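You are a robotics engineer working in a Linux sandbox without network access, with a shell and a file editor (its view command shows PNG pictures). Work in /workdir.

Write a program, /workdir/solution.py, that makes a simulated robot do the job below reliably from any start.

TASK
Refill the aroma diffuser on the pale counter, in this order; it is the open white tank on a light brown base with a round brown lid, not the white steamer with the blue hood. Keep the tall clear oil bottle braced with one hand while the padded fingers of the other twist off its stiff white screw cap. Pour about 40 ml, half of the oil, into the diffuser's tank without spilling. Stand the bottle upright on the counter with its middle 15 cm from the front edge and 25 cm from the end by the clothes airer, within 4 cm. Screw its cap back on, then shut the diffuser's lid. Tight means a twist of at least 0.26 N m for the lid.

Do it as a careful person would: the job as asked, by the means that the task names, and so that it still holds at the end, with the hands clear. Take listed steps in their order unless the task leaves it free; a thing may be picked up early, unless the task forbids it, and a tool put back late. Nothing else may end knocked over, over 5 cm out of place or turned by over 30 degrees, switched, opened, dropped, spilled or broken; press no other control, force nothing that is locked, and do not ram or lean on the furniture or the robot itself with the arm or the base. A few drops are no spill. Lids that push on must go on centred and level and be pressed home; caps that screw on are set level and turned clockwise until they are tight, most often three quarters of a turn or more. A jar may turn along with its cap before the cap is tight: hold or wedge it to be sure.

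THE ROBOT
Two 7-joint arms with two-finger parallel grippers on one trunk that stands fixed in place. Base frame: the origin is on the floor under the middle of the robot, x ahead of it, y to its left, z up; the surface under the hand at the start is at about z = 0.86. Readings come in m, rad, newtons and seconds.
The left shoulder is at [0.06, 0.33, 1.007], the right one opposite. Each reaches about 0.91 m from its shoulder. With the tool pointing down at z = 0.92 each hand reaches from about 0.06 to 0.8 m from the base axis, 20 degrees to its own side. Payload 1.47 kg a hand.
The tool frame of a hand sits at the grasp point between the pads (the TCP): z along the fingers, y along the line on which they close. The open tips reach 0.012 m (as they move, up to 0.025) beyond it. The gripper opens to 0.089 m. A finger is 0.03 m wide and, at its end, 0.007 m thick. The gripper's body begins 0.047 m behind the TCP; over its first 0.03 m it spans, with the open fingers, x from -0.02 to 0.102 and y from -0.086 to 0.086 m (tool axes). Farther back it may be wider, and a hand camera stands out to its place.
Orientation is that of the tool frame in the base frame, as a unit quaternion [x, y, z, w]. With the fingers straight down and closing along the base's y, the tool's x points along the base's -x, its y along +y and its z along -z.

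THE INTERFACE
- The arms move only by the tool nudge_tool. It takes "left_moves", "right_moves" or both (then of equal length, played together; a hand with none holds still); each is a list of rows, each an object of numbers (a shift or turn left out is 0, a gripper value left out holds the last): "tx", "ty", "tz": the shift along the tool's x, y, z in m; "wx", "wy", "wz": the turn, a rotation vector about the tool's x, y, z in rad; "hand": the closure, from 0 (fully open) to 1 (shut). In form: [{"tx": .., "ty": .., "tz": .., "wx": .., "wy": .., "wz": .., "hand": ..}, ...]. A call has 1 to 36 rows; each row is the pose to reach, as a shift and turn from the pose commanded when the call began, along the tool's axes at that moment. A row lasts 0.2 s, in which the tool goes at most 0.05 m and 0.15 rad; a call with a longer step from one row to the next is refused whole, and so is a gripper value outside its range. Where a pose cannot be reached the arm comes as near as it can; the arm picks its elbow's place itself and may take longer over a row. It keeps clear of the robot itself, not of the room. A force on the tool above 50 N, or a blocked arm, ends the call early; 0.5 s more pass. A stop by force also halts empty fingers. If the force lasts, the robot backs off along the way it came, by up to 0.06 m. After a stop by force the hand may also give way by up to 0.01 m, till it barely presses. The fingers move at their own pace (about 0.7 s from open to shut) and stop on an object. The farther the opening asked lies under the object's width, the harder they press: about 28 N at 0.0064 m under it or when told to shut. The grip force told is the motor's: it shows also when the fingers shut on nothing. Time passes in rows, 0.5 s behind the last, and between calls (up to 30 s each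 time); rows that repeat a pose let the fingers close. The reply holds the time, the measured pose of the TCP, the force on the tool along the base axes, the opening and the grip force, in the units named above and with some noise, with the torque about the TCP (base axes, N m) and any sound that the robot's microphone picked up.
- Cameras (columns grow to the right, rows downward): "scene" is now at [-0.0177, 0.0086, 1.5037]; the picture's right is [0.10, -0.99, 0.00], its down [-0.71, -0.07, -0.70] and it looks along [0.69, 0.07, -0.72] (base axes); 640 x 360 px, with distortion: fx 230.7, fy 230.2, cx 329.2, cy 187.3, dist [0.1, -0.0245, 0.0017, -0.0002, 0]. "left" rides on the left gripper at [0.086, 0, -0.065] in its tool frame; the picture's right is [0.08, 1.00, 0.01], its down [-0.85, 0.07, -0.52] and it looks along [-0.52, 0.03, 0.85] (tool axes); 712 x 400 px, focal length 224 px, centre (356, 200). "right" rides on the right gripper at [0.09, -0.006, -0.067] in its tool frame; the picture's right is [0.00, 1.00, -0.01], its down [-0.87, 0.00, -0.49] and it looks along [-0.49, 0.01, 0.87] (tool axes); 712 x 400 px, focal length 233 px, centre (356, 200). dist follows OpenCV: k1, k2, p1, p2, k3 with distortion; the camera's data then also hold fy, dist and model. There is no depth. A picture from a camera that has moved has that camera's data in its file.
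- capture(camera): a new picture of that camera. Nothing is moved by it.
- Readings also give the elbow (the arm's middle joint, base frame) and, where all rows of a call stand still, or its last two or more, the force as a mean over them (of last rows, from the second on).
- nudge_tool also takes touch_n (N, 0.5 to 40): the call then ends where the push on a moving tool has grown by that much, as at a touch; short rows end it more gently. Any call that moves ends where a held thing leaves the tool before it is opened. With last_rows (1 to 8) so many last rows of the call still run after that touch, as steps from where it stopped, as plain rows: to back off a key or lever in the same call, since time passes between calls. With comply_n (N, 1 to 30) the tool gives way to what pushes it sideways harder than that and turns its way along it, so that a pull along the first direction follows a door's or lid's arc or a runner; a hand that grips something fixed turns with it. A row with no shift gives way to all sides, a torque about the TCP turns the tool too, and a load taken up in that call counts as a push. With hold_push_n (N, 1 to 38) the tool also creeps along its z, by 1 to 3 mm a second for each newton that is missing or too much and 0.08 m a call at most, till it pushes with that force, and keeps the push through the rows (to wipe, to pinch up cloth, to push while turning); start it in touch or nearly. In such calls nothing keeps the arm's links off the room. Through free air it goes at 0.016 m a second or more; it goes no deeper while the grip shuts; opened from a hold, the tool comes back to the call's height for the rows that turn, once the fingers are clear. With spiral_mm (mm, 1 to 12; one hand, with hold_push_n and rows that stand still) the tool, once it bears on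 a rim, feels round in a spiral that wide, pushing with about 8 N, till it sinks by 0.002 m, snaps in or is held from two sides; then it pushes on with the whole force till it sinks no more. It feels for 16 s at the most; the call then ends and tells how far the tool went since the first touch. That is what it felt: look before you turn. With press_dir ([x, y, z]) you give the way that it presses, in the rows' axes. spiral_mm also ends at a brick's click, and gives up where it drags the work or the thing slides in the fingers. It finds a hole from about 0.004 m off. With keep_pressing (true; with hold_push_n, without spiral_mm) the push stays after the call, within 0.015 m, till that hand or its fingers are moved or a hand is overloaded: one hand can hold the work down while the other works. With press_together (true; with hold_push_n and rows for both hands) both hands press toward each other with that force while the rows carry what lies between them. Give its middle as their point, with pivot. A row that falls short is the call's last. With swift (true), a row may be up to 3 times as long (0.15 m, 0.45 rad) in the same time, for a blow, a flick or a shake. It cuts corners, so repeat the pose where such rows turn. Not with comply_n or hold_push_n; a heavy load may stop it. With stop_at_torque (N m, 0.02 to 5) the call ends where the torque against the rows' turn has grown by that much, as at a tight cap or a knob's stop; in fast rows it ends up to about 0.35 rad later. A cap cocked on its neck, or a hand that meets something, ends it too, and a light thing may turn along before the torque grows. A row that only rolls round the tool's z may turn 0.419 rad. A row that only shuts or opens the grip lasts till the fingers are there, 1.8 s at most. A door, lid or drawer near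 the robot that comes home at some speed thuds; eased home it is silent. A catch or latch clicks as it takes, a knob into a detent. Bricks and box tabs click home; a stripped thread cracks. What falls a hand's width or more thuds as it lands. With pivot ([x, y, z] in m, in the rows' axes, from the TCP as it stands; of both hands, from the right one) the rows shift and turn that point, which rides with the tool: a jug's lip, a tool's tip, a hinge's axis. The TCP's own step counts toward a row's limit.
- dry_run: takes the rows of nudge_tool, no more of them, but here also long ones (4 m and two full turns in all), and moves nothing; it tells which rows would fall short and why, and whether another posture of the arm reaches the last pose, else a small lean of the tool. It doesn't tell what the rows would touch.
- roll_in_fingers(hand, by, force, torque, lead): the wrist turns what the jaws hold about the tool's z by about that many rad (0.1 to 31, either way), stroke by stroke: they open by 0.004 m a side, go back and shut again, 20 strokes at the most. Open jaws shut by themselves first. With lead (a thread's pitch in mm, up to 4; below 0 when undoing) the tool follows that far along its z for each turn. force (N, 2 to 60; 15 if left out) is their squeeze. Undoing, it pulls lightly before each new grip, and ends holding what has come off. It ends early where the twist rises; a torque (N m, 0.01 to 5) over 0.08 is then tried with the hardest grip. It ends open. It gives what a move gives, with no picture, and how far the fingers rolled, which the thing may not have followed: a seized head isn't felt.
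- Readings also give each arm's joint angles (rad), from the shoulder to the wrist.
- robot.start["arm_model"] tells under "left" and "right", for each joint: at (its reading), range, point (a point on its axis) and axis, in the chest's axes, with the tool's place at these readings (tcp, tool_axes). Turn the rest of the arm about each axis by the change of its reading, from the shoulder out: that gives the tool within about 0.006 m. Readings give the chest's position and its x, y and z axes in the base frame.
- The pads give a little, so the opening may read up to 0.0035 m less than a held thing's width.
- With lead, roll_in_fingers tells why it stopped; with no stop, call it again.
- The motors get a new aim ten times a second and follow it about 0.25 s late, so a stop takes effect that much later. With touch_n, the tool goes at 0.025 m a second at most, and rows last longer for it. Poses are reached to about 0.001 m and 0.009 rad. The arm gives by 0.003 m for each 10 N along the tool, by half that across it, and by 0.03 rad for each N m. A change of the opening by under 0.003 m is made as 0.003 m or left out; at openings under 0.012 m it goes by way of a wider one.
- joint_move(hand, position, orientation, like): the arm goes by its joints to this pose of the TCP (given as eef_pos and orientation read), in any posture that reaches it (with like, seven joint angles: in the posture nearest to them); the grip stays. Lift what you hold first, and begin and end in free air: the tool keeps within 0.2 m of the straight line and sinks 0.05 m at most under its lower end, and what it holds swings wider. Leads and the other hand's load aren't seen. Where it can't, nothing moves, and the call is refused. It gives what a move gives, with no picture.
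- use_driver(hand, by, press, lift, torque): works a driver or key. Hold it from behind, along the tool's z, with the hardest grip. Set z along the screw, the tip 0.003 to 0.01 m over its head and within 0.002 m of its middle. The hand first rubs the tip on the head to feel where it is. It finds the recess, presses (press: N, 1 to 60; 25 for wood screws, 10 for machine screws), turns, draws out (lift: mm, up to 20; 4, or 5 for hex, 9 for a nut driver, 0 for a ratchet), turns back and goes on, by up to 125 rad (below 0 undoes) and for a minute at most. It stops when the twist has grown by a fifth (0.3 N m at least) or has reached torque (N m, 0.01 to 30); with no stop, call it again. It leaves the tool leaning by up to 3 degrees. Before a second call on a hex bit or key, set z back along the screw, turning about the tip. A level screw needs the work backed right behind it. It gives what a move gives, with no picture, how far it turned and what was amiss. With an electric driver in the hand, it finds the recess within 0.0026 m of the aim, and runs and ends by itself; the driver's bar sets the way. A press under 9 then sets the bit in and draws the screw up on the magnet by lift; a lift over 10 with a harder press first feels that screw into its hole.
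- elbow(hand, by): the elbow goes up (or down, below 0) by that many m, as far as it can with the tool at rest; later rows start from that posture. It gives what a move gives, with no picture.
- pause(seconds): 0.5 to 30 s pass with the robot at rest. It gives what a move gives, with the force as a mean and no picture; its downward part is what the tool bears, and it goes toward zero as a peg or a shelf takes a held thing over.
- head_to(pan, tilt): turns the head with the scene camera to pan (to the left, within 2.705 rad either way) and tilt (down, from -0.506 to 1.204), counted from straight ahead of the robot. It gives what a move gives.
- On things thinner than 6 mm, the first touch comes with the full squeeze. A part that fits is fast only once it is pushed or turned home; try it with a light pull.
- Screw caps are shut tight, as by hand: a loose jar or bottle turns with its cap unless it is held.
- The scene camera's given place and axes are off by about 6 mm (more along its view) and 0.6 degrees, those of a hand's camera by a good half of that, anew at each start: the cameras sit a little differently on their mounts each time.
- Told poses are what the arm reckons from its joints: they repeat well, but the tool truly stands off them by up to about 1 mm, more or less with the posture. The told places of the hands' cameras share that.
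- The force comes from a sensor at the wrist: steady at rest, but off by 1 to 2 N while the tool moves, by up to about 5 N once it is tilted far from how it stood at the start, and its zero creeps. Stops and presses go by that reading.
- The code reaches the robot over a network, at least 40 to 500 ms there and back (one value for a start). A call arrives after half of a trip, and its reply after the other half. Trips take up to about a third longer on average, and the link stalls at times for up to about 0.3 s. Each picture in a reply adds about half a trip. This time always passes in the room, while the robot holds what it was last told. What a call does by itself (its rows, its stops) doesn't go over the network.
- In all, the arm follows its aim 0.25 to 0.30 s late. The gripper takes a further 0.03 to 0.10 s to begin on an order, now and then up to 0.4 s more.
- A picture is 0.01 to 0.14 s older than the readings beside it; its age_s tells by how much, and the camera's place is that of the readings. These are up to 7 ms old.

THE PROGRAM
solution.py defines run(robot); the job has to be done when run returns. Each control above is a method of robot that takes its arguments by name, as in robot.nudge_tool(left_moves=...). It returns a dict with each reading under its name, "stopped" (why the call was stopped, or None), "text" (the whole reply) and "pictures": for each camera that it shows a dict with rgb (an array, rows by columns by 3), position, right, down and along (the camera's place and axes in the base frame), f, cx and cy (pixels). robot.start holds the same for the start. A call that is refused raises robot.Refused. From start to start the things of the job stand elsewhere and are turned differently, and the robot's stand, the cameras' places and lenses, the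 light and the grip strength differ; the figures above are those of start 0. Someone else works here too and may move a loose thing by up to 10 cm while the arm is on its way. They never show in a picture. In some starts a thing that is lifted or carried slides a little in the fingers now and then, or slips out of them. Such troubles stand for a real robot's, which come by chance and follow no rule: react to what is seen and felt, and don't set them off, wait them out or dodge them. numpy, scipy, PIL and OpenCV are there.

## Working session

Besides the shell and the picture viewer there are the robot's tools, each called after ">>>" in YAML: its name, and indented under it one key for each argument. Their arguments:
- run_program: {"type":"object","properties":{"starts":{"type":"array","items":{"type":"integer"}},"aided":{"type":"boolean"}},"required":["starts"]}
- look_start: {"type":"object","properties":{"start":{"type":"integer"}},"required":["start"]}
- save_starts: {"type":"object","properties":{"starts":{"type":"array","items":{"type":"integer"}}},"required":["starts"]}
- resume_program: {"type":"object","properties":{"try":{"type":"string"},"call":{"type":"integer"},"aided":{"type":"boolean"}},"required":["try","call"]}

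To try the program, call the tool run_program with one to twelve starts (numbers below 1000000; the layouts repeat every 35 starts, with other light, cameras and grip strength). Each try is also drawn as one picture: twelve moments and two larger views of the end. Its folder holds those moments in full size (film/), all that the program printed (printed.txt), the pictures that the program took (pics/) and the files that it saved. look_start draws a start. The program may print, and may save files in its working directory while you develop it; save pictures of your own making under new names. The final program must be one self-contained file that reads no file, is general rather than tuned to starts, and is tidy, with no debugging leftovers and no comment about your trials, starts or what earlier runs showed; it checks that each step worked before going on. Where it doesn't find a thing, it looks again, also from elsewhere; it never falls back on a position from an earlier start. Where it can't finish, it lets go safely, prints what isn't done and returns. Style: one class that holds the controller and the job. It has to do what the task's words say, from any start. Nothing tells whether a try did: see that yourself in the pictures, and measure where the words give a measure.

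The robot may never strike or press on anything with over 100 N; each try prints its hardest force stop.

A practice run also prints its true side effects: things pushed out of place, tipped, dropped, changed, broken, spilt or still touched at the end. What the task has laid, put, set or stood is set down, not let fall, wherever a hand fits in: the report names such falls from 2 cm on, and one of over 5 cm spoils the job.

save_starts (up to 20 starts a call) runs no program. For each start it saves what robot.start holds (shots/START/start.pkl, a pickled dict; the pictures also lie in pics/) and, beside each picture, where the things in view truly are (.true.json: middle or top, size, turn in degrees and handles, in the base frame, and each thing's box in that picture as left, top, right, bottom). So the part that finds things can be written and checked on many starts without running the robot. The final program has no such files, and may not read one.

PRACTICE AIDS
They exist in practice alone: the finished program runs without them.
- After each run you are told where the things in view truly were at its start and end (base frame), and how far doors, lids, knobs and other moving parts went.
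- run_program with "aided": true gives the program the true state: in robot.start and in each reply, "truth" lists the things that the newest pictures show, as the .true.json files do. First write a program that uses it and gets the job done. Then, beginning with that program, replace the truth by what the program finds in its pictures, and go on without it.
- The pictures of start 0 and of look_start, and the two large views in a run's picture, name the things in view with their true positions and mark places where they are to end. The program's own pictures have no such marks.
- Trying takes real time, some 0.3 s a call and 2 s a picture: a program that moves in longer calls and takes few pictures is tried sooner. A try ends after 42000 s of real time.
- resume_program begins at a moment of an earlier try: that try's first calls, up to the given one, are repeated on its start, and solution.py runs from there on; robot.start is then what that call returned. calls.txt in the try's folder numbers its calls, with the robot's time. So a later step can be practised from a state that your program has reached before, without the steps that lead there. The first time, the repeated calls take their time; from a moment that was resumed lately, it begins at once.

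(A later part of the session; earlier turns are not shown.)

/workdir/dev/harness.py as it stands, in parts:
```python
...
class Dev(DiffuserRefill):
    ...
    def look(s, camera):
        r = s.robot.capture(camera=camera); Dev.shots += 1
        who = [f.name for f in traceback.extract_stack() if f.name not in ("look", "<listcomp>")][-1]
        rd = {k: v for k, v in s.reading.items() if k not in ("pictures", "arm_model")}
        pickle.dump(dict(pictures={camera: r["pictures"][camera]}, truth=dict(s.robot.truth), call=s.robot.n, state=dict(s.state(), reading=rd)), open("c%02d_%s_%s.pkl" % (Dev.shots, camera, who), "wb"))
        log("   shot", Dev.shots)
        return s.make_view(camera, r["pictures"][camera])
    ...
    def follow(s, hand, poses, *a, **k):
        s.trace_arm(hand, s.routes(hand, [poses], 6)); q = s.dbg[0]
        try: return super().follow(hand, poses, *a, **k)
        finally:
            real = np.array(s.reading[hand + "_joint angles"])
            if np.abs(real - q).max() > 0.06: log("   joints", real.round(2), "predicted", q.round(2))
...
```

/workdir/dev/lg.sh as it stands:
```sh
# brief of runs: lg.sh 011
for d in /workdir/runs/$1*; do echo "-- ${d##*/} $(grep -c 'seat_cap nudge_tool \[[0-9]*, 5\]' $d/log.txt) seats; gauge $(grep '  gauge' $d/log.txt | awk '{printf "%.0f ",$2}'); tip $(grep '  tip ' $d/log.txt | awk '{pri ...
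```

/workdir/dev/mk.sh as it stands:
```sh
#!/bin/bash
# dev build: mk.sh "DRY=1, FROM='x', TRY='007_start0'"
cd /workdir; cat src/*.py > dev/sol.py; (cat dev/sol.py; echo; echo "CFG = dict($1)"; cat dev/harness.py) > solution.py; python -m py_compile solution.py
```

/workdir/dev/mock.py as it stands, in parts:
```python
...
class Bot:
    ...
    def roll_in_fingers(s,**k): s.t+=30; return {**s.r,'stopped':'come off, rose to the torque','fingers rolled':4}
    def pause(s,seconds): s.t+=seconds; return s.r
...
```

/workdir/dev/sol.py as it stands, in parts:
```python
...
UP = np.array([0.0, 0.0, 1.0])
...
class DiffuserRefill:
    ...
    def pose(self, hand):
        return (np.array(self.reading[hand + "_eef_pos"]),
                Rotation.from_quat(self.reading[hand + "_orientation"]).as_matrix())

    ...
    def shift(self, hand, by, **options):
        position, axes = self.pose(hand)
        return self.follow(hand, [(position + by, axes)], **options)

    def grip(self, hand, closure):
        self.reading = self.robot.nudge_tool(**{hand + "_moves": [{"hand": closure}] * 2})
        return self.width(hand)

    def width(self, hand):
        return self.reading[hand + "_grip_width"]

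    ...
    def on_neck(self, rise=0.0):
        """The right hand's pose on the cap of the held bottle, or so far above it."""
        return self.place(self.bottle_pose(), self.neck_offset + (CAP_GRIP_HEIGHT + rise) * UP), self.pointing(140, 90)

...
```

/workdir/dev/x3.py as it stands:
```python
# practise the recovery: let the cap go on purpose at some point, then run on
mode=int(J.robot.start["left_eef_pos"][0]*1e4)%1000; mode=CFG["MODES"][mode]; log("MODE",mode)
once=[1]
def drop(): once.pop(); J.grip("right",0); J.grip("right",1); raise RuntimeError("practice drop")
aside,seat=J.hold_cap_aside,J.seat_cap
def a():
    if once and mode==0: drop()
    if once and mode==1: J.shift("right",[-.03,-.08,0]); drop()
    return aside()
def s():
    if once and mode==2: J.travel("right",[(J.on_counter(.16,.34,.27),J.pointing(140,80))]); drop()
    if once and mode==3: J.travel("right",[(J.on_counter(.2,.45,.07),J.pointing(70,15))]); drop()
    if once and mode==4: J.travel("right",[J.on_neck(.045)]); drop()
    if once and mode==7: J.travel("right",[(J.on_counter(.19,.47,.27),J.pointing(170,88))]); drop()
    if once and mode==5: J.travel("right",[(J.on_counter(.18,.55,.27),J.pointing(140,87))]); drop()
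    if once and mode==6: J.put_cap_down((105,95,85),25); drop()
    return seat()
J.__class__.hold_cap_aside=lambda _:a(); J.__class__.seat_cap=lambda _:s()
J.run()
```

>>> run_program:
  starts: [1,4,8,12,16,20]
  aided: true

```text
start 1: the program ran to its end; ended at 204 s after 75 calls; force stops 0; side effects: scent oil is still touched; picture: runs/030_start1/film.png
truly, at the start (base frame, m): diffuser oil bottle middle [0.499, -0.004, 0.975], turned 111.0 degrees; aroma diffuser middle [0.627, -0.089, 0.926], turned -82.0 degrees; grooming counter middle [0.55, -1.029, 0.851], turned 90.0 degrees; aroma diffuser hood middle [0.711, -0.078, 1.039], turned to 95.0 degrees (shut 0.0, open 95.0); lid middle [0.499, -0.004, 1.07], turned 111.0 degrees; face steamer hood middle [0.611, -0.249, 1.039], turned to -0.0 degrees (shut 0.0, open 95.0); nail polish bottle middle [0.355, -0.369, 0.904], turned -77.0 degrees
truly, at the end (base frame, m): diffuser oil bottle middle [0.394, 0.126, 0.975], turned 96.0 degrees; aroma diffuser middle [0.627, -0.089, 0.926], turned -82.0 degrees; grooming counter middle [0.55, -1.029, 0.851], turned 90.0 degrees; aroma diffuser hood middle [0.711, -0.078, 1.039], turned to 95.0 degrees (shut 0.0, open 95.0); lid middle [0.394, 0.126, 1.07], turned -106.0 degrees; comb middle [0.479, 0.272, 0.87], turned -49.0 degrees; aroma diffuser switch middle [0.56, -0.106, 0.894], slid to 0.0 (shut 0.0, open 0.014); face steamer switch middle [0.542, -0.257, 0.894], slid to 0.0 (shut 0.0, open 0.014); aroma diffuser cord middle [0.796, -0.025, 0.904]; face steamer hood middle [0.611, -0.249, 1.039], turned to -0.0 degrees (shut 0.0, open 95.0); face steamer middle [0.611, -0.249, 0.926], turned -90.0 degrees
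truly, parts that move: aroma diffuser hood turns from 0 (shut) to 95 (open) degrees: 95 at the start, 95 to 95 on the way, 95 at the end; face steamer hood turns from 0 (shut) to 95 (open) degrees: -0 at the start, -0 to -0 on the way, -0 at the end; face steamer switch slides from 0 (shut) to 14 (open) mm: 0 at the start, 0 to 0 on the way, 0 at the end; aroma diffuser switch slides from 0 (shut) to 14 (open) mm: 0 at the start, 0 to 0 on the way, 0 at the end; nail lamp timer button slides from 0 (shut) to 3 (open) mm: -0 at the start, -0 to -0 on the way, -0 at the end; white hand cream pump bottle pump slides from 0 (shut) to 14 (open) mm: -0 at the start, -0 to -0 on the way, -0 at the end
FAILED SystemError('stop')
calls 75 t 204.3

start 4: the program ran to its end; ended at 324 s after 143 calls; force stops 0; side effects: none; picture: runs/030_start4/film.png
truly, at the start (base frame, m): diffuser oil bottle middle [0.461, -0.026, 0.968], turned 128.0 degrees; aroma diffuser middle [0.61, 0.123, 0.919], turned 161.0 degrees; grooming counter middle [0.569, -0.971, 0.844], turned 94.0 degrees; aroma diffuser hood middle [0.583, 0.044, 1.032], turned to 95.0 degrees (shut 0.0, open 95.0); lid middle [0.461, -0.026, 1.063], turned 128.0 degrees; face steamer hood middle [0.571, -0.188, 1.032], turned to -0.0 degrees (shut 0.0, open 95.0); face steamer switch middle [0.503, -0.201, 0.888], slid to 0.0 (shut 0.0, open 0.014); face steamer middle [0.571, -0.188, 0.919], turned -86.0 degrees; white hand cream pump bottle pump middle [0.645, 0.311, 1.029], slid to -0.0 (shut 0.0, open 0.014); comb middle [0.443, 0.315, 0.864], turned 127.0 degrees; nail polish bottle middle [0.317, -0.339, 0.898], turned -144.0 degrees; aroma diffuser cord middle [0.694, 0.053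, 0.907]
truly, at the end (base frame, m): diffuser oil bottle middle [0.326, 0.154, 0.968], turned 97.0 degrees; aroma diffuser middle [0.61, 0.123, 0.919], turned 161.0 degrees; grooming counter middle [0.569, -0.971, 0.844], turned 94.0 degrees; aroma diffuser hood middle [0.583, 0.044, 1.032], turned to 95.0 degrees (shut 0.0, open 95.0); lid middle [0.319, 0.153, 1.08], turned 156.0 degrees; face steamer hood middle [0.571, -0.188, 1.032], turned to -0.0 degrees (shut 0.0, open 95.0); comb middle [0.443, 0.315, 0.864], turned 127.0 degrees; face steamer switch middle [0.503, -0.201, 0.888], slid to 0.0 (shut 0.0, open 0.014); nail polish bottle middle [0.317, -0.339, 0.898], turned -144.0 degrees; white hand cream pump bottle pump middle [0.645, 0.311, 1.029], slid to -0.0 (shut 0.0, open 0.014); nail tip holder middle [0.413, -0.379, 0.871], turned -80.0 degrees; face steamer middle [0.571, -0.188, 0.919], turned -86.0 degrees; hand cream pump bottle middle [0.649, 0.306, 0.933], turned -147.0 degrees; nail tip holder middle [0.349, -0.436, 0.871], turned -78.0 degrees; nail lamp middle [0.572, -0.469, 0.906], turned -86.0 degrees; travel lavender oil bottle middle [0.626, 0.345, 1.44], turned -115.0 degrees
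truly, parts that move: aroma diffuser hood turns from 0 (shut) to 95 (open) degrees: 95 at the start, 95 to 95 on the way, 95 at the end; face steamer hood turns from 0 (shut) to 95 (open) degrees: -0 at the start, -0 to -0 on the way, -0 at the end; face steamer switch slides from 0 (shut) to 14 (open) mm: 0 at the start, 0 to 0 on the way, 0 at the end; white hand cream pump bottle pump slides from 0 (shut) to 14 (open) mm: -0 at the start, -0 to -0 on the way, -0 at the end; nail lamp timer button slides from 0 (shut) to 3 (open) mm: -0 at the start, -0 to -0 on the way, -0 at the end; aroma diffuser switch slides from 0 (shut) to 14 (open) mm: 0 at the start, 0 to 0 on the way, 0 at the end
Not done: screw the cap on, shut the lid, check the bottle's place. Reason: the cap does not get tight
calls 143 t 324.4

start 8: the program ran to its end; ended at 579 s after 245 calls; force stops 0; side effects: scent oil is still touched; picture: runs/030_start8/film.png
truly, at the start (base frame, m): diffuser oil bottle middle [0.489, -0.084, 0.971], turned 41.0 degrees; aroma diffuser middle [0.763, 0.024, 0.922], turned 28.0 degrees; grooming counter middle [0.599, -1.061, 0.847], turned 93.0 degrees; aroma diffuser hood middle [0.726, 0.094, 1.037], turned to 90.3 degrees (shut 0.0, open 95.0); lid middle [0.489, -0.084, 1.067], turned 108.0 degrees; face steamer hood middle [0.614, -0.279, 1.035], turned to -0.0 degrees (shut 0.0, open 95.0); face steamer switch middle [0.545, -0.291, 0.891], slid to 0.0 (shut 0.0, open 0.014)
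truly, at the end (base frame, m): diffuser oil bottle middle [0.374, 0.079, 0.972], turned 8.0 degrees; aroma diffuser middle [0.763, 0.024, 0.922], turned 28.0 degrees; grooming counter middle [0.599, -1.061, 0.847], turned 93.0 degrees; aroma diffuser hood middle [0.726, 0.094, 1.037], turned to 90.3 degrees (shut 0.0, open 95.0); lid middle [0.374, 0.078, 1.067], turned 137.0 degrees; comb middle [0.417, 0.202, 0.867], turned -170.0 degrees; white hand cream pump bottle pump middle [0.703, 0.228, 1.032], slid to -0.0 (shut 0.0, open 0.014); hand cream pump bottle middle [0.709, 0.229, 0.936], turned -81.0 degrees; face steamer switch middle [0.545, -0.291, 0.891], slid to 0.0 (shut 0.0, open 0.014); aroma diffuser cord middle [0.789, 0.074, 0.924]; face steamer hood middle [0.614, -0.279, 1.035], turned to -0.0 degrees (shut 0.0, open 95.0); face steamer middle [0.614, -0.279, 0.922], turned -87.0 degrees
truly, parts that move: aroma diffuser hood turns from 0 (shut) to 95 (open) degrees: 90.3 at the start, 90.3 to 90.3 on the way, 90.3 at the end; face steamer hood turns from 0 (shut) to 95 (open) degrees: -0 at the start, -0 to -0 on the way, -0 at the end; face steamer switch slides from 0 (shut) to 14 (open) mm: 0 at the start, 0 to 0 on the way, 0 at the end; nail lamp timer button slides from 0 (shut) to 3 (open) mm: -0 at the start, -0 to -0 on the way, -0 at the end; white hand cream pump bottle pump slides from 0 (shut) to 14 (open) mm: -0 at the start, -0 to -0 on the way, -0 at the end; aroma diffuser switch slides from 0 (shut) to 14 (open) mm: 0 at the start, 0 to 0 on the way, 0 at the end; wax warmer dial turns from 0 (shut) to 120 (open) degrees: 0 at the start, 0 to 0 on the way, 0 at the end; nail care unit top drawer slides from 0 (shut) to 418 (open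) mm: 0 at the start, 0 to 0 on the way, 0 at the end
FAILED SystemError('stop')
calls 245 t 579.0

start 12: the program ran to its end; ended at 453 s after 198 calls; force stops 0; side effects: scent oil is still touched; picture: runs/030_start12/film.png
truly, at the start (base frame, m): diffuser oil bottle middle [0.492, 0.078, 0.97], turned 138.0 degrees; aroma diffuser middle [0.642, 0.178, 0.921], turned -73.0 degrees; grooming counter middle [0.674, -0.958, 0.846], turned 97.0 degrees; aroma diffuser hood middle [0.718, 0.201, 1.036], turned to 90.1 degrees (shut 0.0, open 95.0); lid middle [0.492, 0.078, 1.065], turned 138.0 degrees; comb middle [0.423, 0.269, 0.866], turned -163.0 degrees; aroma diffuser switch middle [0.578, 0.15, 0.889], slid to 0.0 (shut 0.0, open 0.014); white hand cream pump bottle pump middle [0.69, 0.325, 1.031], slid to -0.0 (shut 0.0, open 0.014); face steamer hood middle [0.639, -0.176, 1.034], turned to -0.0 degrees (shut 0.0, open 95.0)
truly, at the end (base frame, m): diffuser oil bottle middle [0.376, 0.158, 0.97], turned 50.0 degrees; aroma diffuser middle [0.642, 0.178, 0.921], turned -73.0 degrees; grooming counter middle [0.674, -0.958, 0.846], turned 97.0 degrees; aroma diffuser hood middle [0.718, 0.201, 1.036], turned to 90.1 degrees (shut 0.0, open 95.0); lid middle [0.376, 0.158, 1.065], turned 159.0 degrees; comb middle [0.423, 0.269, 0.866], turned -163.0 degrees; aroma diffuser switch middle [0.578, 0.15, 0.889], slid to 0.0 (shut 0.0, open 0.014); hand cream pump bottle middle [0.695, 0.32, 0.934], turned -134.0 degrees; face steamer switch middle [0.572, -0.192, 0.889], slid to 0.0 (shut 0.0, open 0.014); face steamer hood middle [0.639, -0.176, 1.034], turned to -0.0 degrees (shut 0.0, open 95.0); face steamer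 middle [0.64, -0.176, 0.921], turned -83.0 degrees; aroma diffuser cord middle [0.807, 0.164, 0.901]
truly, parts that move: aroma diffuser hood turns from 0 (shut) to 95 (open) degrees: 90.1 at the start, 90.1 to 90.1 on the way, 90.1 at the end; aroma diffuser switch slides from 0 (shut) to 14 (open) mm: 0 at the start, 0 to 0 on the way, 0 at the end; white hand cream pump bottle pump slides from 0 (shut) to 14 (open) mm: -0 at the start, -0 to -0 on the way, -0 at the end; face steamer hood turns from 0 (shut) to 95 (open) degrees: -0 at the start, -0 to -0 on the way, -0 at the end; face steamer switch slides from 0 (shut) to 14 (open) mm: 0 at the start, 0 to 0 on the way, 0 at the end; nail lamp timer button slides from 0 (shut) to 3 (open) mm: -0 at the start, -0 to -0 on the way, -0 at the end
FAILED SystemError('stop')
calls 198 t 452.9

start 16: the program ran to its end; ended at 524 s after 269 calls; force stops 0; side effects: none; picture: runs/030_start16/film.png
truly, at the start (base frame, m): diffuser oil bottle middle [0.464, -0.046, 0.964], turned 158.0 degrees; aroma diffuser middle [0.661, 0.019, 0.915], turned -79.0 degrees; grooming counter middle [0.498, -1.082, 0.84], turned 89.0 degrees; aroma diffuser hood middle [0.741, 0.035, 1.029], turned to 92.9 degrees (shut 0.0, open 95.0); lid middle [0.464, -0.046, 1.059], turned 158.0 degrees; face steamer hood middle [0.568, -0.303, 1.028], turned to -0.0 degrees (shut 0.0, open 95.0); comb middle [0.44, 0.21, 0.86], turned 130.0 degrees
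truly, at the end (base frame, m): diffuser oil bottle middle [0.352, 0.066, 0.964], turned -171.0 degrees; aroma diffuser middle [0.661, 0.019, 0.915], turned -79.0 degrees; grooming counter middle [0.498, -1.082, 0.84], turned 89.0 degrees; aroma diffuser hood middle [0.741, 0.035, 1.029], turned to 92.9 degrees (shut 0.0, open 95.0); face steamer hood middle [0.568, -0.303, 1.028], turned to -0.0 degrees (shut 0.0, open 95.0); comb middle [0.441, 0.21, 0.86], turned 131.0 degrees; nail polish bottle middle [0.294, -0.412, 0.894], turned -88.0 degrees; face steamer switch middle [0.499, -0.31, 0.884], slid to 0.0 (shut 0.0, open 0.014); white hand cream pump bottle pump middle [0.683, 0.186, 1.025], slid to -0.0 (shut 0.0, open 0.014); face steamer middle [0.569, -0.303, 0.915], turned -91.0 degrees; lid middle [0.41, -0.102, 0.877], turned 169.0 degrees; nail tip holder middle [0.401, -0.509, 0.867], turned -110.0 degrees; aroma diffuser switch middle [0.595, -0.002, 0.884], slid to 0.0 (shut 0.0, open 0.014); nail tip holder middle [0.326, -0.53, 0.867], turned -83.0 degrees; hand cream pump bottle middle [0.689, 0.185, 0.929], turned -94.0 degrees; nail lamp middle [0.545, -0.583, 0.902], turned -91.0 degrees
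truly, parts that move: aroma diffuser hood turns from 0 (shut) to 95 (open) degrees: 92.9 at the start, 92.9 to 92.9 on the way, 92.9 at the end; face steamer hood turns from 0 (shut) to 95 (open) degrees: -0 at the start, -0 to -0 on the way, -0 at the end; face steamer switch slides from 0 (shut) to 14 (open) mm: 0 at the start, 0 to 0 on the way, 0 at the end; nail lamp timer button slides from 0 (shut) to 3 (open) mm: -0 at the start, -0 to -0 on the way, -0 at the end; white hand cream pump bottle pump slides from 0 (shut) to 14 (open) mm: -0 at the start, -0 to -0 on the way, -0 at the end; aroma diffuser switch slides from 0 (shut) to 14 (open) mm: 0 at the start, 0 to 0 on the way, 0 at the end
Not done: screw the cap on, shut the lid, check the bottle's place. Reason: stopped in row 13 (right hand): the held thing left the tool; the commanded pose is now the measured one
calls 269 t 524.4

start 20: the program ran to its end; ended at 525 s after 253 calls; force stops 0; side effects: scent oil is still touched; picture: runs/030_start20/film.png
truly, at the start (base frame, m): diffuser oil bottle middle [0.511, -0.101, 0.961], turned 155.0 degrees; aroma diffuser middle [0.686, -0.081, 0.912], turned 164.0 degrees; grooming counter middle [0.47, -1.13, 0.837], turned 85.0 degrees; aroma diffuser hood middle [0.664, -0.16, 1.026], turned to 92.8 degrees (shut 0.0, open 95.0); lid middle [0.511, -0.101, 1.057], turned -174.0 degrees; comb middle [0.498, 0.157, 0.857], turned 149.0 degrees; face steamer hood middle [0.604, -0.359, 1.025], turned to -0.0 degrees (shut 0.0, open 95.0); white hand cream pump bottle pump middle [0.764, 0.107, 1.022], slid to -0.0 (shut 0.0, open 0.014); nail polish bottle middle [0.332, -0.461, 0.891], turned -173.0 degrees; face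 steamer switch middle [0.535, -0.36, 0.881], slid to 0.0 (shut 0.0, open 0.014)
truly, at the end (base frame, m): diffuser oil bottle middle [0.419, 0.022, 0.961], turned -172.0 degrees; aroma diffuser middle [0.686, -0.081, 0.912], turned 164.0 degrees; grooming counter middle [0.47, -1.13, 0.837], turned 85.0 degrees; aroma diffuser hood middle [0.664, -0.16, 1.026], turned to 92.8 degrees (shut 0.0, open 95.0); lid middle [0.419, 0.022, 1.056], turned -104.0 degrees; comb middle [0.498, 0.157, 0.857], turned 149.0 degrees; aroma diffuser switch middle [0.697, -0.013, 0.881], slid to 0.0 (shut 0.0, open 0.014); aroma diffuser cord middle [0.774, -0.153, 0.898]; face steamer switch middle [0.535, -0.36, 0.881], slid to 0.0 (shut 0.0, open 0.014); face steamer hood middle [0.604, -0.359, 1.025], turned to -0.0 degrees (shut 0.0, open 95.0); face steamer middle [0.605, -0.359, 0.912], turned -95.0 degrees
truly, parts that move: aroma diffuser hood turns from 0 (shut) to 95 (open) degrees: 92.8 at the start, 92.8 to 92.8 on the way, 92.8 at the end; face steamer hood turns from 0 (shut) to 95 (open) degrees: -0 at the start, -0 to -0 on the way, -0 at the end; white hand cream pump bottle pump slides from 0 (shut) to 14 (open) mm: -0 at the start, -0 to -0 on the way, -0 at the end; face steamer switch slides from 0 (shut) to 14 (open) mm: 0 at the start, 0 to 0 on the way, 0 at the end; nail lamp timer button slides from 0 (shut) to 3 (open) mm: -0 at the start, -0 to -0 on the way, -0 at the end; aroma diffuser switch slides from 0 (shut) to 14 (open) mm: 0 at the start, 0 to 0 on the way, 0 at the end
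FAILED SystemError('stop')
calls 253 t 524.9
```

```bash
cd /workdir/dev; cp v028.py ../solution.py; bash lg.sh 030; grep -n "== screw_cap_on" ../runs/030_start4/log.txt; awk '/== screw_cap_on/{k++} k>=2' ../runs/030_start4/log.txt | grep -v "look_down\|capture" | cut -c1-210 | tail -50
```

```text
-- 030_start1 2 seats; gauge 81 81 80 80 ; tip 104.9 ; rolls -7.2 4.6 ; 0 alarms; calls 75 t 204.3
TROUBLE unscrew_cap practice drop
    if name == CFG.get("STOP"): raise SystemError("stop")
SystemError: stop
-- 030_start12 5 seats; gauge 82 82 83 82 ; tip 104.9 ; rolls -7.0 4.6 ; 0 alarms; calls 198 t 452.9
TROUBLE unscrew_cap practice drop
    if name == CFG.get("STOP"): raise SystemError("stop")
SystemError: stop
-- 030_start16 0 seats; gauge 79 79 79 79 ; tip 104.9 ; rolls -7.2 ; 0 alarms; calls 269 t 524.4
TROUBLE screw_cap_on practice drop
TROUBLE stand_bottle stopped in row 8 (right hand): the held thing left the tool; the commanded pose is now the measured one
TROUBLE screw_cap_on stopped in row 8 (right hand): the held thing left the tool; the commanded pose is now the measured one
TROUBLE screw_cap_on stopped in row 10 (right hand): the held thing left the tool; the commanded pose is now the measured one
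TROUBLE screw_cap_on stopped in row 4 (right hand): the held thing left the tool; the commanded pose is now the measured one
TROUBLE stand_bottle stopped in row 13 (right hand): the held thing left the tool; the commanded pose is now the measured one
TROUBLE screw_cap_on stopped in row 13 (right hand): the held thing left the tool; the commanded pose is now the measured one
-- 030_start20 2 seats; gauge 81 81 81 81 ; tip 104.9 ; rolls -7.0 4.5 ; 0 alarms; calls 253 t 524.9
TROUBLE screw_cap_on practice drop
TROUBLE screw_cap_on stopped in row 7 (right hand): the held thing left the tool; the commanded pose is now the measured one
    if name == CFG.get("STOP"): raise SystemError("stop")
SystemError: stop
-- 030_start4 1 seats; gauge 80 79 78 78 ; tip 104.9 ; rolls -7.2 4.0 0.0 0.0 0.0 ; 0 alarms; calls 143 t 324.4
TROUBLE screw_cap_on practice drop
TROUBLE screw_cap_on the cap does not get tight
TROUBLE screw_cap_on the cap does not get tight
TROUBLE screw_cap_on the cap does not get tight
TROUBLE screw_cap_on the cap does not get tight
-- 030_start8 3 seats; gauge 79 79 79 79 ; tip 104.9 ; rolls -3.8 4.6 ; 0 alarms; calls 245 t 579.0
TROUBLE screw_cap_on practice drop
TROUBLE stand_bottle the fallen cap was not found
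TROUBLE screw_cap_on the fallen cap was not found
TROUBLE stand_bottle stopped in row 18 (right hand): the held thing left the tool; the commanded pose is now the measured one
TROUBLE screw_cap_on stopped in row 18 (right hand): the held thing left the tool; the commanded pose is now the measured one
    if name == CFG.get("STOP"): raise SystemError("stop")
SystemError: stop
119:== screw_cap_on after call 59 cpu 8
128:== screw_cap_on after call 66 cpu 8
220:== screw_cap_on after call 127 cpu 11
229:== screw_cap_on after call 134 cpu 11
232:== screw_cap_on after call 135 cpu 11
   fitcap [0.35  0.    0.876] [ 0. -0.  1.] 0.7243968921545727
   end [ 0. -0.  1.]
#109 t222.8 screw_cap_on/stand_bottle/fetch_cap/pick_cap_up/travel nudge_tool [8] p[0.349 0.    0.929] w88.8 F[-0.1 -0.2  0.3]  
   shot 38
   fitcap [0.35  0.001 0.876] [ 0. -0.  1.] 0.48102638044280155
   end [ 0. -0.  1.]
#111 t224.5 screw_cap_on/stand_bottle/fetch_cap/pick_cap_up/travel nudge_tool [4] p[0.349 0.001 0.929] w88.8 F[0. 0. 0.]  
   shot 39
   fitcap [ 0.35  -0.     0.876] [ 0. -0.  1.] 0.433518401386076
#113 t226.1 screw_cap_on/stand_bottle/fetch_cap/pick_cap_up/grip nudge_tool [2] p[0.349 0.001 0.929] w57.7 F[0. 0. 0.]  
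#114 t228.5 screw_cap_on/stand_bottle/fetch_cap/pick_cap_up/shift nudge_tool [5, 5] p[0.35  0.001 0.889] w57.7 F[ 0.  -0.2  0.2]  
#115 t230.3 screw_cap_on/stand_bottle/fetch_cap/pick_cap_up/grip nudge_tool [2] p[0.35  0.001 0.889] w37.7 F[ 0.  -0.2  0.2]  
#116 t232.3 screw_cap_on/stand_bottle/fetch_cap/pick_cap_up/shift nudge_tool [7] p[0.35  0.    0.929] w37.7 F[-0.1 -0.1 -0.4]  
#117 t236.8 screw_cap_on/stand_bottle/fetch_cap/hold_cap_aside/travel nudge_tool [19] p[ 0.406 -0.185  1.141] w37.7 F[-0.2  0.2  0. ]  
#118 t239.9 screw_cap_on/stand_bottle/brace_at_goal/set_bottle_down/travel nudge_tool [12] p[0.325 0.177 0.96 ] w64.4 F[ 0.3  0.2 -1.4]  
#119 t240.8 screw_cap_on/stand_bottle/brace_at_goal/set_bottle_down/raise_elbow elbow ['left', 0.3] p[0.325 0.177 0.96 ] w64.4 F[ 0.4  0.3 -1.3]  
#120 t244.7 screw_cap_on/stand_bottle/brace_at_goal/set_bottle_down/shift nudge_tool [24, 4] p[0.325 0.177 0.935] w64.4 F[ 0.5  0.1 -0.6] stopped in row 16 (left hand): the force on the tool changed by as much 
   joints [ 0.3  -0.03 -0.69  2.82  1.27  1.66 -2.8 ] predicted [ 0.31  0.06 -0.69  2.8   1.3   1.69 -2.87]
#121 t245.9 screw_cap_on/stand_bottle/brace_at_goal/grip nudge_tool [2] p[0.325 0.177 0.935] w88.8 F[ 0.5  0.1 -0.5]  
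#122 t247.7 screw_cap_on/stand_bottle/brace_at_goal/grip nudge_tool [2] p[0.325 0.177 0.936] w65.1 F[ 0.2  0.5 -0.2]  
   shot 40
   held [-8.9, 0.0, 19.1] [1.    0.    0.009] match 0.75 err(tool) [0.2, -0.1, -2.6] age 0
#124 t252.2 screw_cap_on/seat_cap/travel nudge_tool [18] p[0.326 0.155 1.119] w37.7 F[-0.2  0.   0.1]  
#125 t254.1 screw_cap_on/seat_cap nudge_tool [6] p[0.327 0.156 1.112] w37.7 F[-0.2 -0.3  0.3]  
#126 t258.5 screw_cap_on/seat_cap nudge_tool [32, 5] p[0.326 0.156 1.08 ] w37.7 F[ 0.8 -0.2 -3.2] stopped in row 19 (right hand): the force on the tool changed by as much as was asked; the commanded pose now li
   joints [ 0.35  0.42  0.96  1.35 -0.34  1.55 -1.16] predicted [ 0.32  0.41  0.97  1.44 -0.34  1.47 -1.16]
#127 t282.3 screw_cap_on/turn_cap roll_in_fingers ['right', 12, 60, 3, 0.42] p[0.323 0.159 1.085] w40.0 F[0.6 1.4 1.4] the grip shut on nothing ['fingers rolled: 4.014']
TROUBLE screw_cap_on the cap does not get tight
== screw_cap_on after call 127 cpu 11
#128 t283.7 screw_cap_on/grip_at_neck/withdraw/grip nudge_tool [2] p[0.323 0.159 1.085] w88.8 F[ 0.1 -0.2  0.1]  
#129 t285.9 screw_cap_on/grip_at_neck/withdraw/shift nudge_tool [8] p[0.323 0.158 1.135] w88.8 F[-0.2 -0.4  0.1]  
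#130 t289.4 screw_cap_on/grip_at_neck/withdraw/travel nudge_tool [14] p[ 0.38  -0.228  1.171] w88.8 F[ 0.6 -0.1  0.3]  
#131 t293.6 screw_cap_on/grip_at_neck/travel nudge_tool [17] p[0.328 0.156 1.118] w88.8 F[ 0.  -0.5 -0.1]  
#132 t295.8 screw_cap_on/grip_at_neck nudge_tool [8] p[0.328 0.157 1.069] w88.8 F[-0.1 -0.2  0. ]  
#133 t301.6 screw_cap_on/grip_at_neck/grip nudge_tool [2] p[0.325 0.157 1.067] w37.7 F[-4.7 -0.9  0.1]  
#134 t303.7 screw_cap_on/turn_cap roll_in_fingers ['right', 12, 60, 3, 0.42] p[0.323 0.156 1.065] w37.7 F[-2.7  0.6 -0.9] the jaws are shut, and hold nothing ['fingers rolled: 0.0']
TROUBLE screw_cap_on the cap does not get tight
== screw_cap_on after call 134 cpu 11
#135 t305.9 screw_cap_on/turn_cap roll_in_fingers ['right', 12, 60, 3, 0.42] p[0.322 0.156 1.065] w37.7 F[-2.   0.3 -0.8] the jaws are shut, and hold nothing ['fingers rolled: 0.0']
TROUBLE screw_cap_on the cap does not get tight
== screw_cap_on after call 135 cpu 11
#136 t308.0 screw_cap_on/turn_cap roll_in_fingers ['right', 12, 60, 3, 0.42] p[0.321 0.157 1.064] w38.1 F[-0.5  0.3 -3.3] the jaws are shut, and hold nothing ['fingers rolled: 0.0']
TROUBLE screw_cap_on the cap does not get tight
#137 t309.4 let_go/withdraw/grip nudge_tool [2] p[0.322 0.156 1.065] w88.8 F[ 0.1 -0.2  0. ]  
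#138 t311.6 let_go/withdraw/shift nudge_tool [8] p[0.321 0.156 1.115] w88.8 F[-0.2 -0.2 -0.2]  
#139 t315.8 let_go/withdraw/travel nudge_tool [17] p[ 0.382 -0.227  1.171] w88.8 F[ 0.5 -0.4  0.5]  
#140 t317.0 let_go/withdraw/grip nudge_tool [2] p[0.325 0.177 0.935] w88.8 F[ 0.4  0.3 -0.5]  
#141 t319.8 let_go/withdraw/shift nudge_tool [11] p[0.318 0.262 0.935] w88.8 F[ 0.3  0.  -0.4]  
#142 t323.1 let_go/withdraw/travel nudge_tool [13] p[0.336 0.26  1.111] w88.8 F[ 0.4  0.1 -0.3]  
#143 t324.4 let_go/withdraw/raise_elbow elbow ['left', 0.3] p[0.337 0.26  1.111] w88.8 F[ 0.2  0.3 -0.5]  
```

```bash
cd /workdir/dev; grep "^#" ../runs/030_start4/log.txt | sed -n '12,24p' | cut -c1-200; for s in 1 8 12 20; do echo; grep "^#.*seat_cap nudge_tool \[[0-9]*, 5\]\|turn_cap" ../runs/030_start$s/log.txt | cut -c1-150; done; echo; grep -h "seat_cap nudge_tool \[[0-9]*, 5\]" -B1 ../runs/0[12]*/log.txt | grep -o "p\[[^]]*\]" | tr -d 'p[]' | awk 'NR%2{z=$3;next}{printf "%d ",($3-z+0.042)*1000}'; python - <<'E'
from rj import *
im=cv2.imread('/workdir/runs/030_start4/film.png')[620:980]
a=cv2.resize(im[170:290,230:350],(480,480)); b=cv2.resize(im[40:160,800:920],(480,480))
cv2.imwrite('/workdir/view/a.png',np.hstack([a,b]))
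E
```

```text
#12 t18.0 take_bottle/find_bottle capture ['left']   
#13 t20.3 take_bottle nudge_tool [7] p[0.399 0.083 0.965] w88.8 F[ 0.2 -0.7 -0.6]  
#14 t20.3 take_bottle/find_bottle capture ['left']   
#15 t22.4 take_bottle nudge_tool [6] p[0.421 0.044 0.926] w88.8 F[ 0.3 -0.4 -0.5]  
#16 t22.4 take_bottle/find_bottle capture ['left']   
#17 t26.5 take_bottle/close_on_bottle nudge_tool [6, 8] p[ 0.46  -0.023  0.926] w88.8 F[ 0.3 -0.4 -0.6]  
#18 t28.0 take_bottle/close_on_bottle/grip nudge_tool [2] p[ 0.461 -0.023  0.927] w68.8 F[ 0.1 -0.1 -0.6]  
#19 t28.0 take_bottle/close_on_bottle capture ['left']   
#20 t32.4 unscrew_cap/grip_at_neck/travel nudge_tool [17] p[ 0.464 -0.027  1.12 ] w88.8 F[-0.7  0.   0. ]  
#21 t34.8 unscrew_cap/grip_at_neck nudge_tool [9] p[ 0.464 -0.028  1.07 ] w88.8 F[-0.2 -0.3  0.2]  
#22 t36.2 unscrew_cap/grip_at_neck/grip nudge_tool [2] p[ 0.464 -0.028  1.07 ] w37.7 F[-0.3 -0.5  0.4]  
#23 t69.8 unscrew_cap/undo_cap/turn_cap roll_in_fingers ['right', -12, 60, -3, 2.0] p[ 0.463 -0.028  1.079] w37.7 F[-0.1 -0.3  0.1] it has come off its thread and is still held ['fingers rolled: -7.15
#24 t70.8 unscrew_cap/undo_cap/grip nudge_tool [2] p[ 0.463 -0.028  1.079] w37.7 F[ 0.  -0.2  0. ]  

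#23 t73.5 unscrew_cap/undo_cap/turn_cap roll_in_fingers ['right', -12, 60, -3, 2.0] p[ 0.499 -0.005  1.086] w37.1 F[0.  0.  0.2] it has come off its t
#70 t164.6 screw_cap_on/seat_cap nudge_tool [32, 5] p[0.394 0.127 1.1  ] w36.8 F[ 0.1 -0.2  0.8] stopped in row 14 (right hand): the force on the tool
#74 t176.7 screw_cap_on/seat_cap nudge_tool [32, 5] p[0.395 0.126 1.077] w36.8 F[-0.2  0.3  0.5] stopped in row 26 (right hand): the force on the tool
#75 t204.3 screw_cap_on/turn_cap roll_in_fingers ['right', 12, 60, 3, 0.42] p[0.394 0.126 1.074] w54.7 F[ 0.  -0.1  0.2] the twist at the wrist rose t

#23 t65.8 unscrew_cap/undo_cap/turn_cap roll_in_fingers ['right', -12, 60, -3, 2.0] p[ 0.489 -0.086  1.081] w37.2 F[ 0.1 -0.3 -0.2] it has come off it
#236 t527.8 screw_cap_on/seat_cap nudge_tool [31, 5] p[0.374 0.078 1.105] w37.2 F[ 0.5 -0.3  0. ] stopped in row 9 (right hand): the force on the tool
#240 t537.7 screw_cap_on/seat_cap nudge_tool [32, 5] p[0.374 0.077 1.105] w37.2 F[ 0.4 -0.8 -0.5] stopped in row 10 (right hand): the force on the too
#244 t549.9 screw_cap_on/seat_cap nudge_tool [32, 5] p[0.375 0.076 1.081] w37.2 F[ 0.4 -0.8 -0.2] stopped in row 22 (right hand): the force on the too
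#245 t579.0 screw_cap_on/turn_cap roll_in_fingers ['right', 12, 60, 3, 0.42] p[0.374 0.078 1.079] w55.6 F[ 0.5 -0.6 -0.9] the twist at the wrist rose 

#65 t153.7 unscrew_cap/undo_cap/turn_cap roll_in_fingers ['right', -12, 60, -3, 2.0] p[ 0.584 -0.008  1.081] w37.4 F[ 0.   0.5 -0.1] it has come off i
#181 t386.0 screw_cap_on/seat_cap nudge_tool [31, 5] p[0.378 0.163 1.105] w37.1 F[-0.2  0.   0.4] stopped in row 9 (right hand): the force on the tool
#185 t395.0 screw_cap_on/seat_cap nudge_tool [31, 5] p[0.376 0.163 1.105] w37.1 F[-0.1  0.3  0. ] stopped in row 9 (right hand): the force on the tool
#189 t404.1 screw_cap_on/seat_cap nudge_tool [32, 5] p[0.377 0.162 1.105] w37.1 F[-0.1  0.  -0.1] stopped in row 10 (right hand): the force on the too
#193 t413.0 screw_cap_on/seat_cap nudge_tool [32, 5] p[0.377 0.16  1.105] w37.1 F[-0.1  0.   0.2] stopped in row 9 (right hand): the force on the tool
#197 t424.3 screw_cap_on/seat_cap nudge_tool [31, 5] p[0.377 0.158 1.082] w37.4 F[0.4 0.1 0. ] stopped in row 21 (right hand): the force on the tool c
#198 t452.9 screw_cap_on/turn_cap roll_in_fingers ['right', 12, 60, 3, 0.42] p[0.376 0.159 1.079] w56.3 F[-0.1  0.  -0.2] the twist at the wrist rose 

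#51 t116.5 unscrew_cap/undo_cap/turn_cap roll_in_fingers ['right', -12, 60, -3, 2.0] p[ 0.527 -0.072  1.073] w37.1 F[ 0.  -0.2 -0.1] it has come off i
#248 t486.0 screw_cap_on/seat_cap nudge_tool [32, 5] p[0.42  0.023 1.095] w36.7 F[0.3 0.3 0.4] stopped in row 10 (right hand): the force on the tool c
#252 t496.6 screw_cap_on/seat_cap nudge_tool [31, 5] p[0.419 0.021 1.072] w36.7 F[-0.2 -0.5  0.4] stopped in row 21 (right hand): the force on the too
#253 t524.9 screw_cap_on/turn_cap roll_in_fingers ['right', 12, 60, 3, 0.42] p[0.418 0.021 1.07 ] w55.6 F[ 0.5  0.2 -0.1] the twist at the wrist rose 

1 25 25 1 3 21 -2 27 27 27 25 25 27 27 27 25 27 8 31 9 8 6 1 25 3 27 2 -6 1 25 3 3 1 2 24 25 25 0 3 26 27 26 5 -4 1 26 1 3 25 25 1 3 3 1 3 25 2 7 8 7 8 31 8 -1 25 1 1 -4 21 -1 
```

View /workdir/view/a.png

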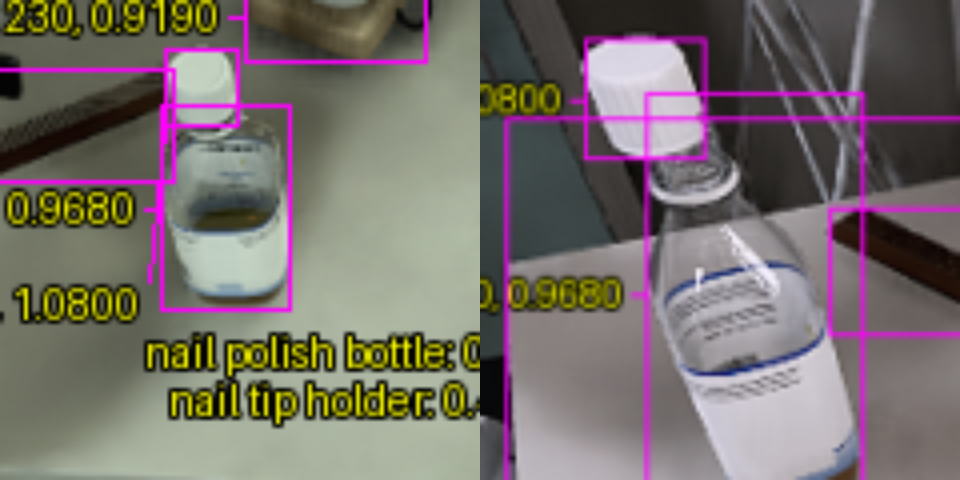

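```bash
cd /workdir/dev; sed -n 1,60p harness.py | cut -c1-220; cat > x5.py <<'E'
J.reading=J.robot.pause(seconds=.5)
def tell():
    for c in ("right","left"):
        r=J.robot.capture(camera=c); T={t['name']:t for t in r.get('truth',[])}
        if 'lid' in T: print(c,'lid',T['lid']['centre'],T['lid'].get('tilt'),'bottle',T.get('diffuser oil bottle',{}).get('centre'),T.get('diffuser oil bottle',{}).get('tilt'),'tcp',J.pose('right')[0].round(4))
    J.look('right'); J.look('left')
tell()
J.follow("right", [J.on_neck(-0.014)], 0.01, touch=5); tell()
for k in range(3):
    J.reading=J.robot.roll_in_fingers(hand="right",by=1.5,force=60,lead=3,torque=.42); print(J.reading['stopped'],J.reading['fingers rolled'],J.width('right')); tell()
print(J.reading['text'][-500:])
E
./mk.sh "DRY=1,FROM='screw_cap_on',TRY='030_start4',EXP='x5.py'"
```

```text
# ======================= dev harness
import pickle, traceback, time, os
np.set_printoptions(precision=3, suppress=True, linewidth=220)
LOG = open("log.txt", "w")
def log(*a): print(*a, file=LOG, flush=True)
def mm(v): return (np.asarray(v) * 1e3).round(1).tolist()

class Proxy:
    def __init__(s, robot, start):
        s._r, s.start, s.Refused, s.n, s.t, s.truth = robot, start, robot.Refused, 0, 0.0, {}
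        s.note(robot.start)
    def note(s, r):
        s.t = r.get("time_s", s.t)
        for t in r.get("truth") or []: s.truth[t["name"]] = dict(t, call=s.n)
    def __getattr__(s, name):
        def call(**k):
            r = getattr(s._r, name)(**k); s.n += 1; s.note(r)
            who = [f.name for f in traceback.extract_stack() if f.name not in ("call", "wrapped", "run", "<module>", "<listcomp>", "follow", "look", "attempt", "<genexpr>") and f.filename == call.__code__.co_filename]
            short = {a: (len(v) if a.endswith("moves") else v) for a, v in k.items()}
            extra = [l for l in r.get("text", "").split("\n") if any(w in l for w in ("heard", "leant", "short", "left the", "rolled", "slid"))]
            hand = k.get("hand") or ("left" if "left_moves" in k else "right" if "right_moves" in k else None)
            st = ""
            if hand: st = "p%s w%.1f F%s" % (np.array(r[hand + "_eef_pos"]), r[hand + "_grip_width"] * 1e3, np.round(r[hand + "_wrist_force"], 1))
            log("#%d t%.1f %s %s %s %s %s %s" % (s.n, s.t, "/".join(dict.fromkeys(who)), name, list(short.values()), st, r.get("stopped") or "", extra or ""))
            return r
        return call

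class Dev(DiffuserRefill):
    shots = 0
    def state(s): return {k: v for k, v in s.__dict__.items() if k not in ("robot", "dbg", "hollow", "ring", "label_lines", "diffuser_shape")}
    def look(s, camera):
        r = s.robot.capture(camera=camera); Dev.shots += 1
        who = [f.name for f in traceback.extract_stack() if f.name not in ("look", "<listcomp>")][-1]
        rd = {k: v for k, v in s.reading.items() if k not in ("pictures", "arm_model")}
        pickle.dump(dict(pictures={camera: r["pictures"][camera]}, truth=dict(s.robot.truth), call=s.robot.n, state=dict(s.state(), reading=rd)), open("c%02d_%s_%s.pkl" % (Dev.shots, camera, who), "wb"))
        log("   shot", Dev.shots)
        return s.make_view(camera, r["pictures"][camera])
    def arm_frames(s, hand, joints):
        s.dbg = joints; return super().arm_frames(hand, joints)
    def follow(s, hand, poses, *a, **k):
        s.trace_arm(hand, s.routes(hand, [poses], 6)); q = s.dbg[0]
        try: return super().follow(hand, poses, *a, **k)
        finally:
            real = np.array(s.reading[hand + "_joint angles"])
            if np.abs(real - q).max() > 0.06: log("   joints", real.round(2), "predicted", q.round(2))
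    def spot_bottle(s, views):
        r = super().spot_bottle(views); log("   spot", r[0], "%.2f" % r[1]); return r
    def fit_bottle(s, *a):
        r = super().fit_bottle(*a); t = s.robot.truth.get("diffuser oil bottle")
        log("   bottle", r[0], "yaw %.1f match %.2f" % r[1:], *(("err", mm(r[0] + [0, 0, .1065] - t["centre"]), round(s.wrap(r[1] - t["yaw"], 90), 1), "age", s.robot.n - t["call"]) if t else ()))
        if CFG.get("TRUE") and t and t["call"] > s.robot.n - 3 and (np.linalg.norm(r[0] + [0, 0, .1065] - t["centre"]) > .02 or r[2] <= .1):
            log("   OVERRIDE"); return np.array(t["centre"]) - [0, 0, .1065], t["yaw"], 1.0
        return r
    def fit_held(s, view, guess):
        r = super().fit_held(view, guess); t = s.robot.truth.get("diffuser oil bottle"); b = s.chain(view["tool"], r[0])
        log("   held", mm(s.place(r[0], GRASP_HEIGHT * UP)), r[0][1][:, 2], "match %.2f" % r[1], *(("err(tool)", mm((s.place(b, .1065 * UP) - t["centre"]) @ view["tool"][1]), "age", s.robot.n - t["call"]) if t else ()))
        return r
    def find_diffuser(s, *a, **k):
```

>>> resume_program:
  try: "030_start4"
  call: 125
  aided: true

```text
start 4: the program ran to its end; ended at 293 s after 25 calls; force stops 0; side effects: scent oil is still touched; picture: runs/031_start4/film.png
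truly, at the start (base frame, m): diffuser oil bottle middle [0.461, -0.026, 0.968], turned 128.0 degrees; aroma diffuser middle [0.61, 0.123, 0.919], turned 161.0 degrees; grooming counter middle [0.569, -0.971, 0.844], turned 94.0 degrees; aroma diffuser hood middle [0.583, 0.044, 1.032], turned to 95.0 degrees (shut 0.0, open 95.0); lid middle [0.461, -0.026, 1.063], turned 128.0 degrees; face steamer hood middle [0.571, -0.188, 1.032], turned to -0.0 degrees (shut 0.0, open 95.0); face steamer switch middle [0.503, -0.201, 0.888], slid to 0.0 (shut 0.0, open 0.014); face steamer middle [0.571, -0.188, 0.919], turned -86.0 degrees; white hand cream pump bottle pump middle [0.645, 0.311, 1.029], slid to -0.0 (shut 0.0, open 0.014); comb middle [0.443, 0.315, 0.864], turned 127.0 degrees; nail polish bottle middle [0.317, -0.339, 0.898], turned -144.0 degrees; aroma diffuser cord middle [0.694, 0.053, 0.907]
truly, at the end (base frame, m): diffuser oil bottle middle [0.326, 0.155, 0.968], turned 99.0 degrees; aroma diffuser middle [0.61, 0.123, 0.919], turned 161.0 degrees; grooming counter middle [0.569, -0.971, 0.844], turned 94.0 degrees; aroma diffuser hood middle [0.583, 0.044, 1.032], turned to 95.0 degrees (shut 0.0, open 95.0); lid middle [0.327, 0.155, 1.063], turned 125.0 degrees; comb middle [0.443, 0.315, 0.864], turned 127.0 degrees; hand cream pump bottle middle [0.649, 0.306, 0.933], turned -147.0 degrees; aroma diffuser cord middle [0.694, 0.053, 0.907]; face steamer switch middle [0.503, -0.201, 0.888], slid to 0.0 (shut 0.0, open 0.014); face steamer hood middle [0.571, -0.188, 1.032], turned to -0.0 degrees (shut 0.0, open 95.0); face steamer middle [0.571, -0.188, 0.919], turned -86.0 degrees
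truly, parts that move: aroma diffuser hood turns from 0 (shut) to 95 (open) degrees: 95 at the start, 95 to 95 on the way, 95 at the end; face steamer hood turns from 0 (shut) to 95 (open) degrees: -0 at the start, -0 to -0 on the way, -0 at the end; face steamer switch slides from 0 (shut) to 14 (open) mm: 0 at the start, 0 to 0 on the way, 0 at the end; white hand cream pump bottle pump slides from 0 (shut) to 14 (open) mm: -0 at the start, -0 to -0 on the way, -0 at the end; nail lamp timer button slides from 0 (shut) to 3 (open) mm: -0 at the start, -0 to -0 on the way, -0 at the end; aroma diffuser switch slides from 0 (shut) to 14 (open) mm: 0 at the start, 0 to 0 on the way, 0 at the end
right lid [0.328, 0.155, 1.1] 1 bottle [0.326, 0.155, 0.968] 0 tcp [0.327 0.157 1.112]
left lid [0.328, 0.155, 1.1] 1 bottle [0.326, 0.155, 0.968] 0 tcp [0.327 0.157 1.112]
right lid [0.327, 0.155, 1.066] 0 bottle [0.327, 0.155, 0.968] 0 tcp [0.326 0.156 1.079]
left lid [0.327, 0.155, 1.066] 0 bottle [0.327, 0.155, 0.968] 0 tcp [0.326 0.156 1.079]
None 1.501 0.0555
right lid [0.327, 0.155, 1.065] 0 bottle [0.326, 0.155, 0.968] 0 tcp [0.327 0.156 1.077]
left lid [0.327, 0.155, 1.065] 0 bottle [0.326, 0.155, 0.968] 0 tcp [0.327 0.156 1.077]
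None 1.501 0.0555
right lid [0.327, 0.155, 1.064] 0 bottle [0.326, 0.155, 0.968] 0 tcp [0.327 0.156 1.077]
left lid [0.327, 0.155, 1.064] 0 bottle [0.326, 0.155, 0.968] 0 tcp [0.327 0.156 1.077]
None 1.501 0.0559
right lid [0.327, 0.155, 1.063] 0 bottle [0.326, 0.155, 0.968] 0 tcp [0.327 0.155 1.077]
left lid [0.327, 0.155, 1.063] 0 bottle [0.326, 0.155, 0.968] 0 tcp [0.327 0.155 1.077]
0.1554, 1.0765]
right_orientation: [0.876, -0.482, 0.001, 0.002]
right_wrist_force: [-0.1, -0.3, 0.0]
right_mean force: [-0.21, -0.32, 0.13]
right_ft_torque: [0.04, -0.03, -0.02]
right_grip_width: 0.0559
right_grasp_force: 0.0
right_joint angles: [0.778, 0.297, 0.363, 1.368, -0.105, 1.501, 2.14]
right_elbow: [0.1412, -0.224, 1.2732]
chest position: [0.0, 0.0001, 1.0072]
chest axes: [[1.0, 0.0, 0.0], [0.0, 1.0, 0.0], [0.0, 0.0, 1.0]]
head pan, tilt: [0.136, 0.799]
fingers rolled: 1.501
strokes: 2
calls 160 t 292.2
```

```bash
cd /workdir/dev; cat > x5.py <<'E'
print(robot.start['text'][:300])
J.reading=J.robot.pause(seconds=.5)
def tell():
    r=J.robot.capture(camera='right'); T={t['name']:t for t in r.get('truth',[])}
    if 'lid' in T: print('lid',T['lid']['centre'],T['lid'].get('tilt'),'bottle',T.get('diffuser oil bottle',{}).get('centre'),T.get('diffuser oil bottle',{}).get('tilt'),'tcp',J.pose('right')[0].round(4),J.pose('right')[1][:,2],J.width('right'))
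    J.look('right'); J.look('left')
tell()
J.grip('right',.35); tell()
J.follow('right',[(J.on_neck(.005)[0],J.pose('right')[1])],.03); J.grip('right',1); tell()
print(J.shift("right", 0.04 * UP, touch=10)); tell()
E
./mk.sh "DRY=1,FROM='screw_cap_on',TRY='030_start4',EXP='x5.py'"
```

```text
(no output)
```

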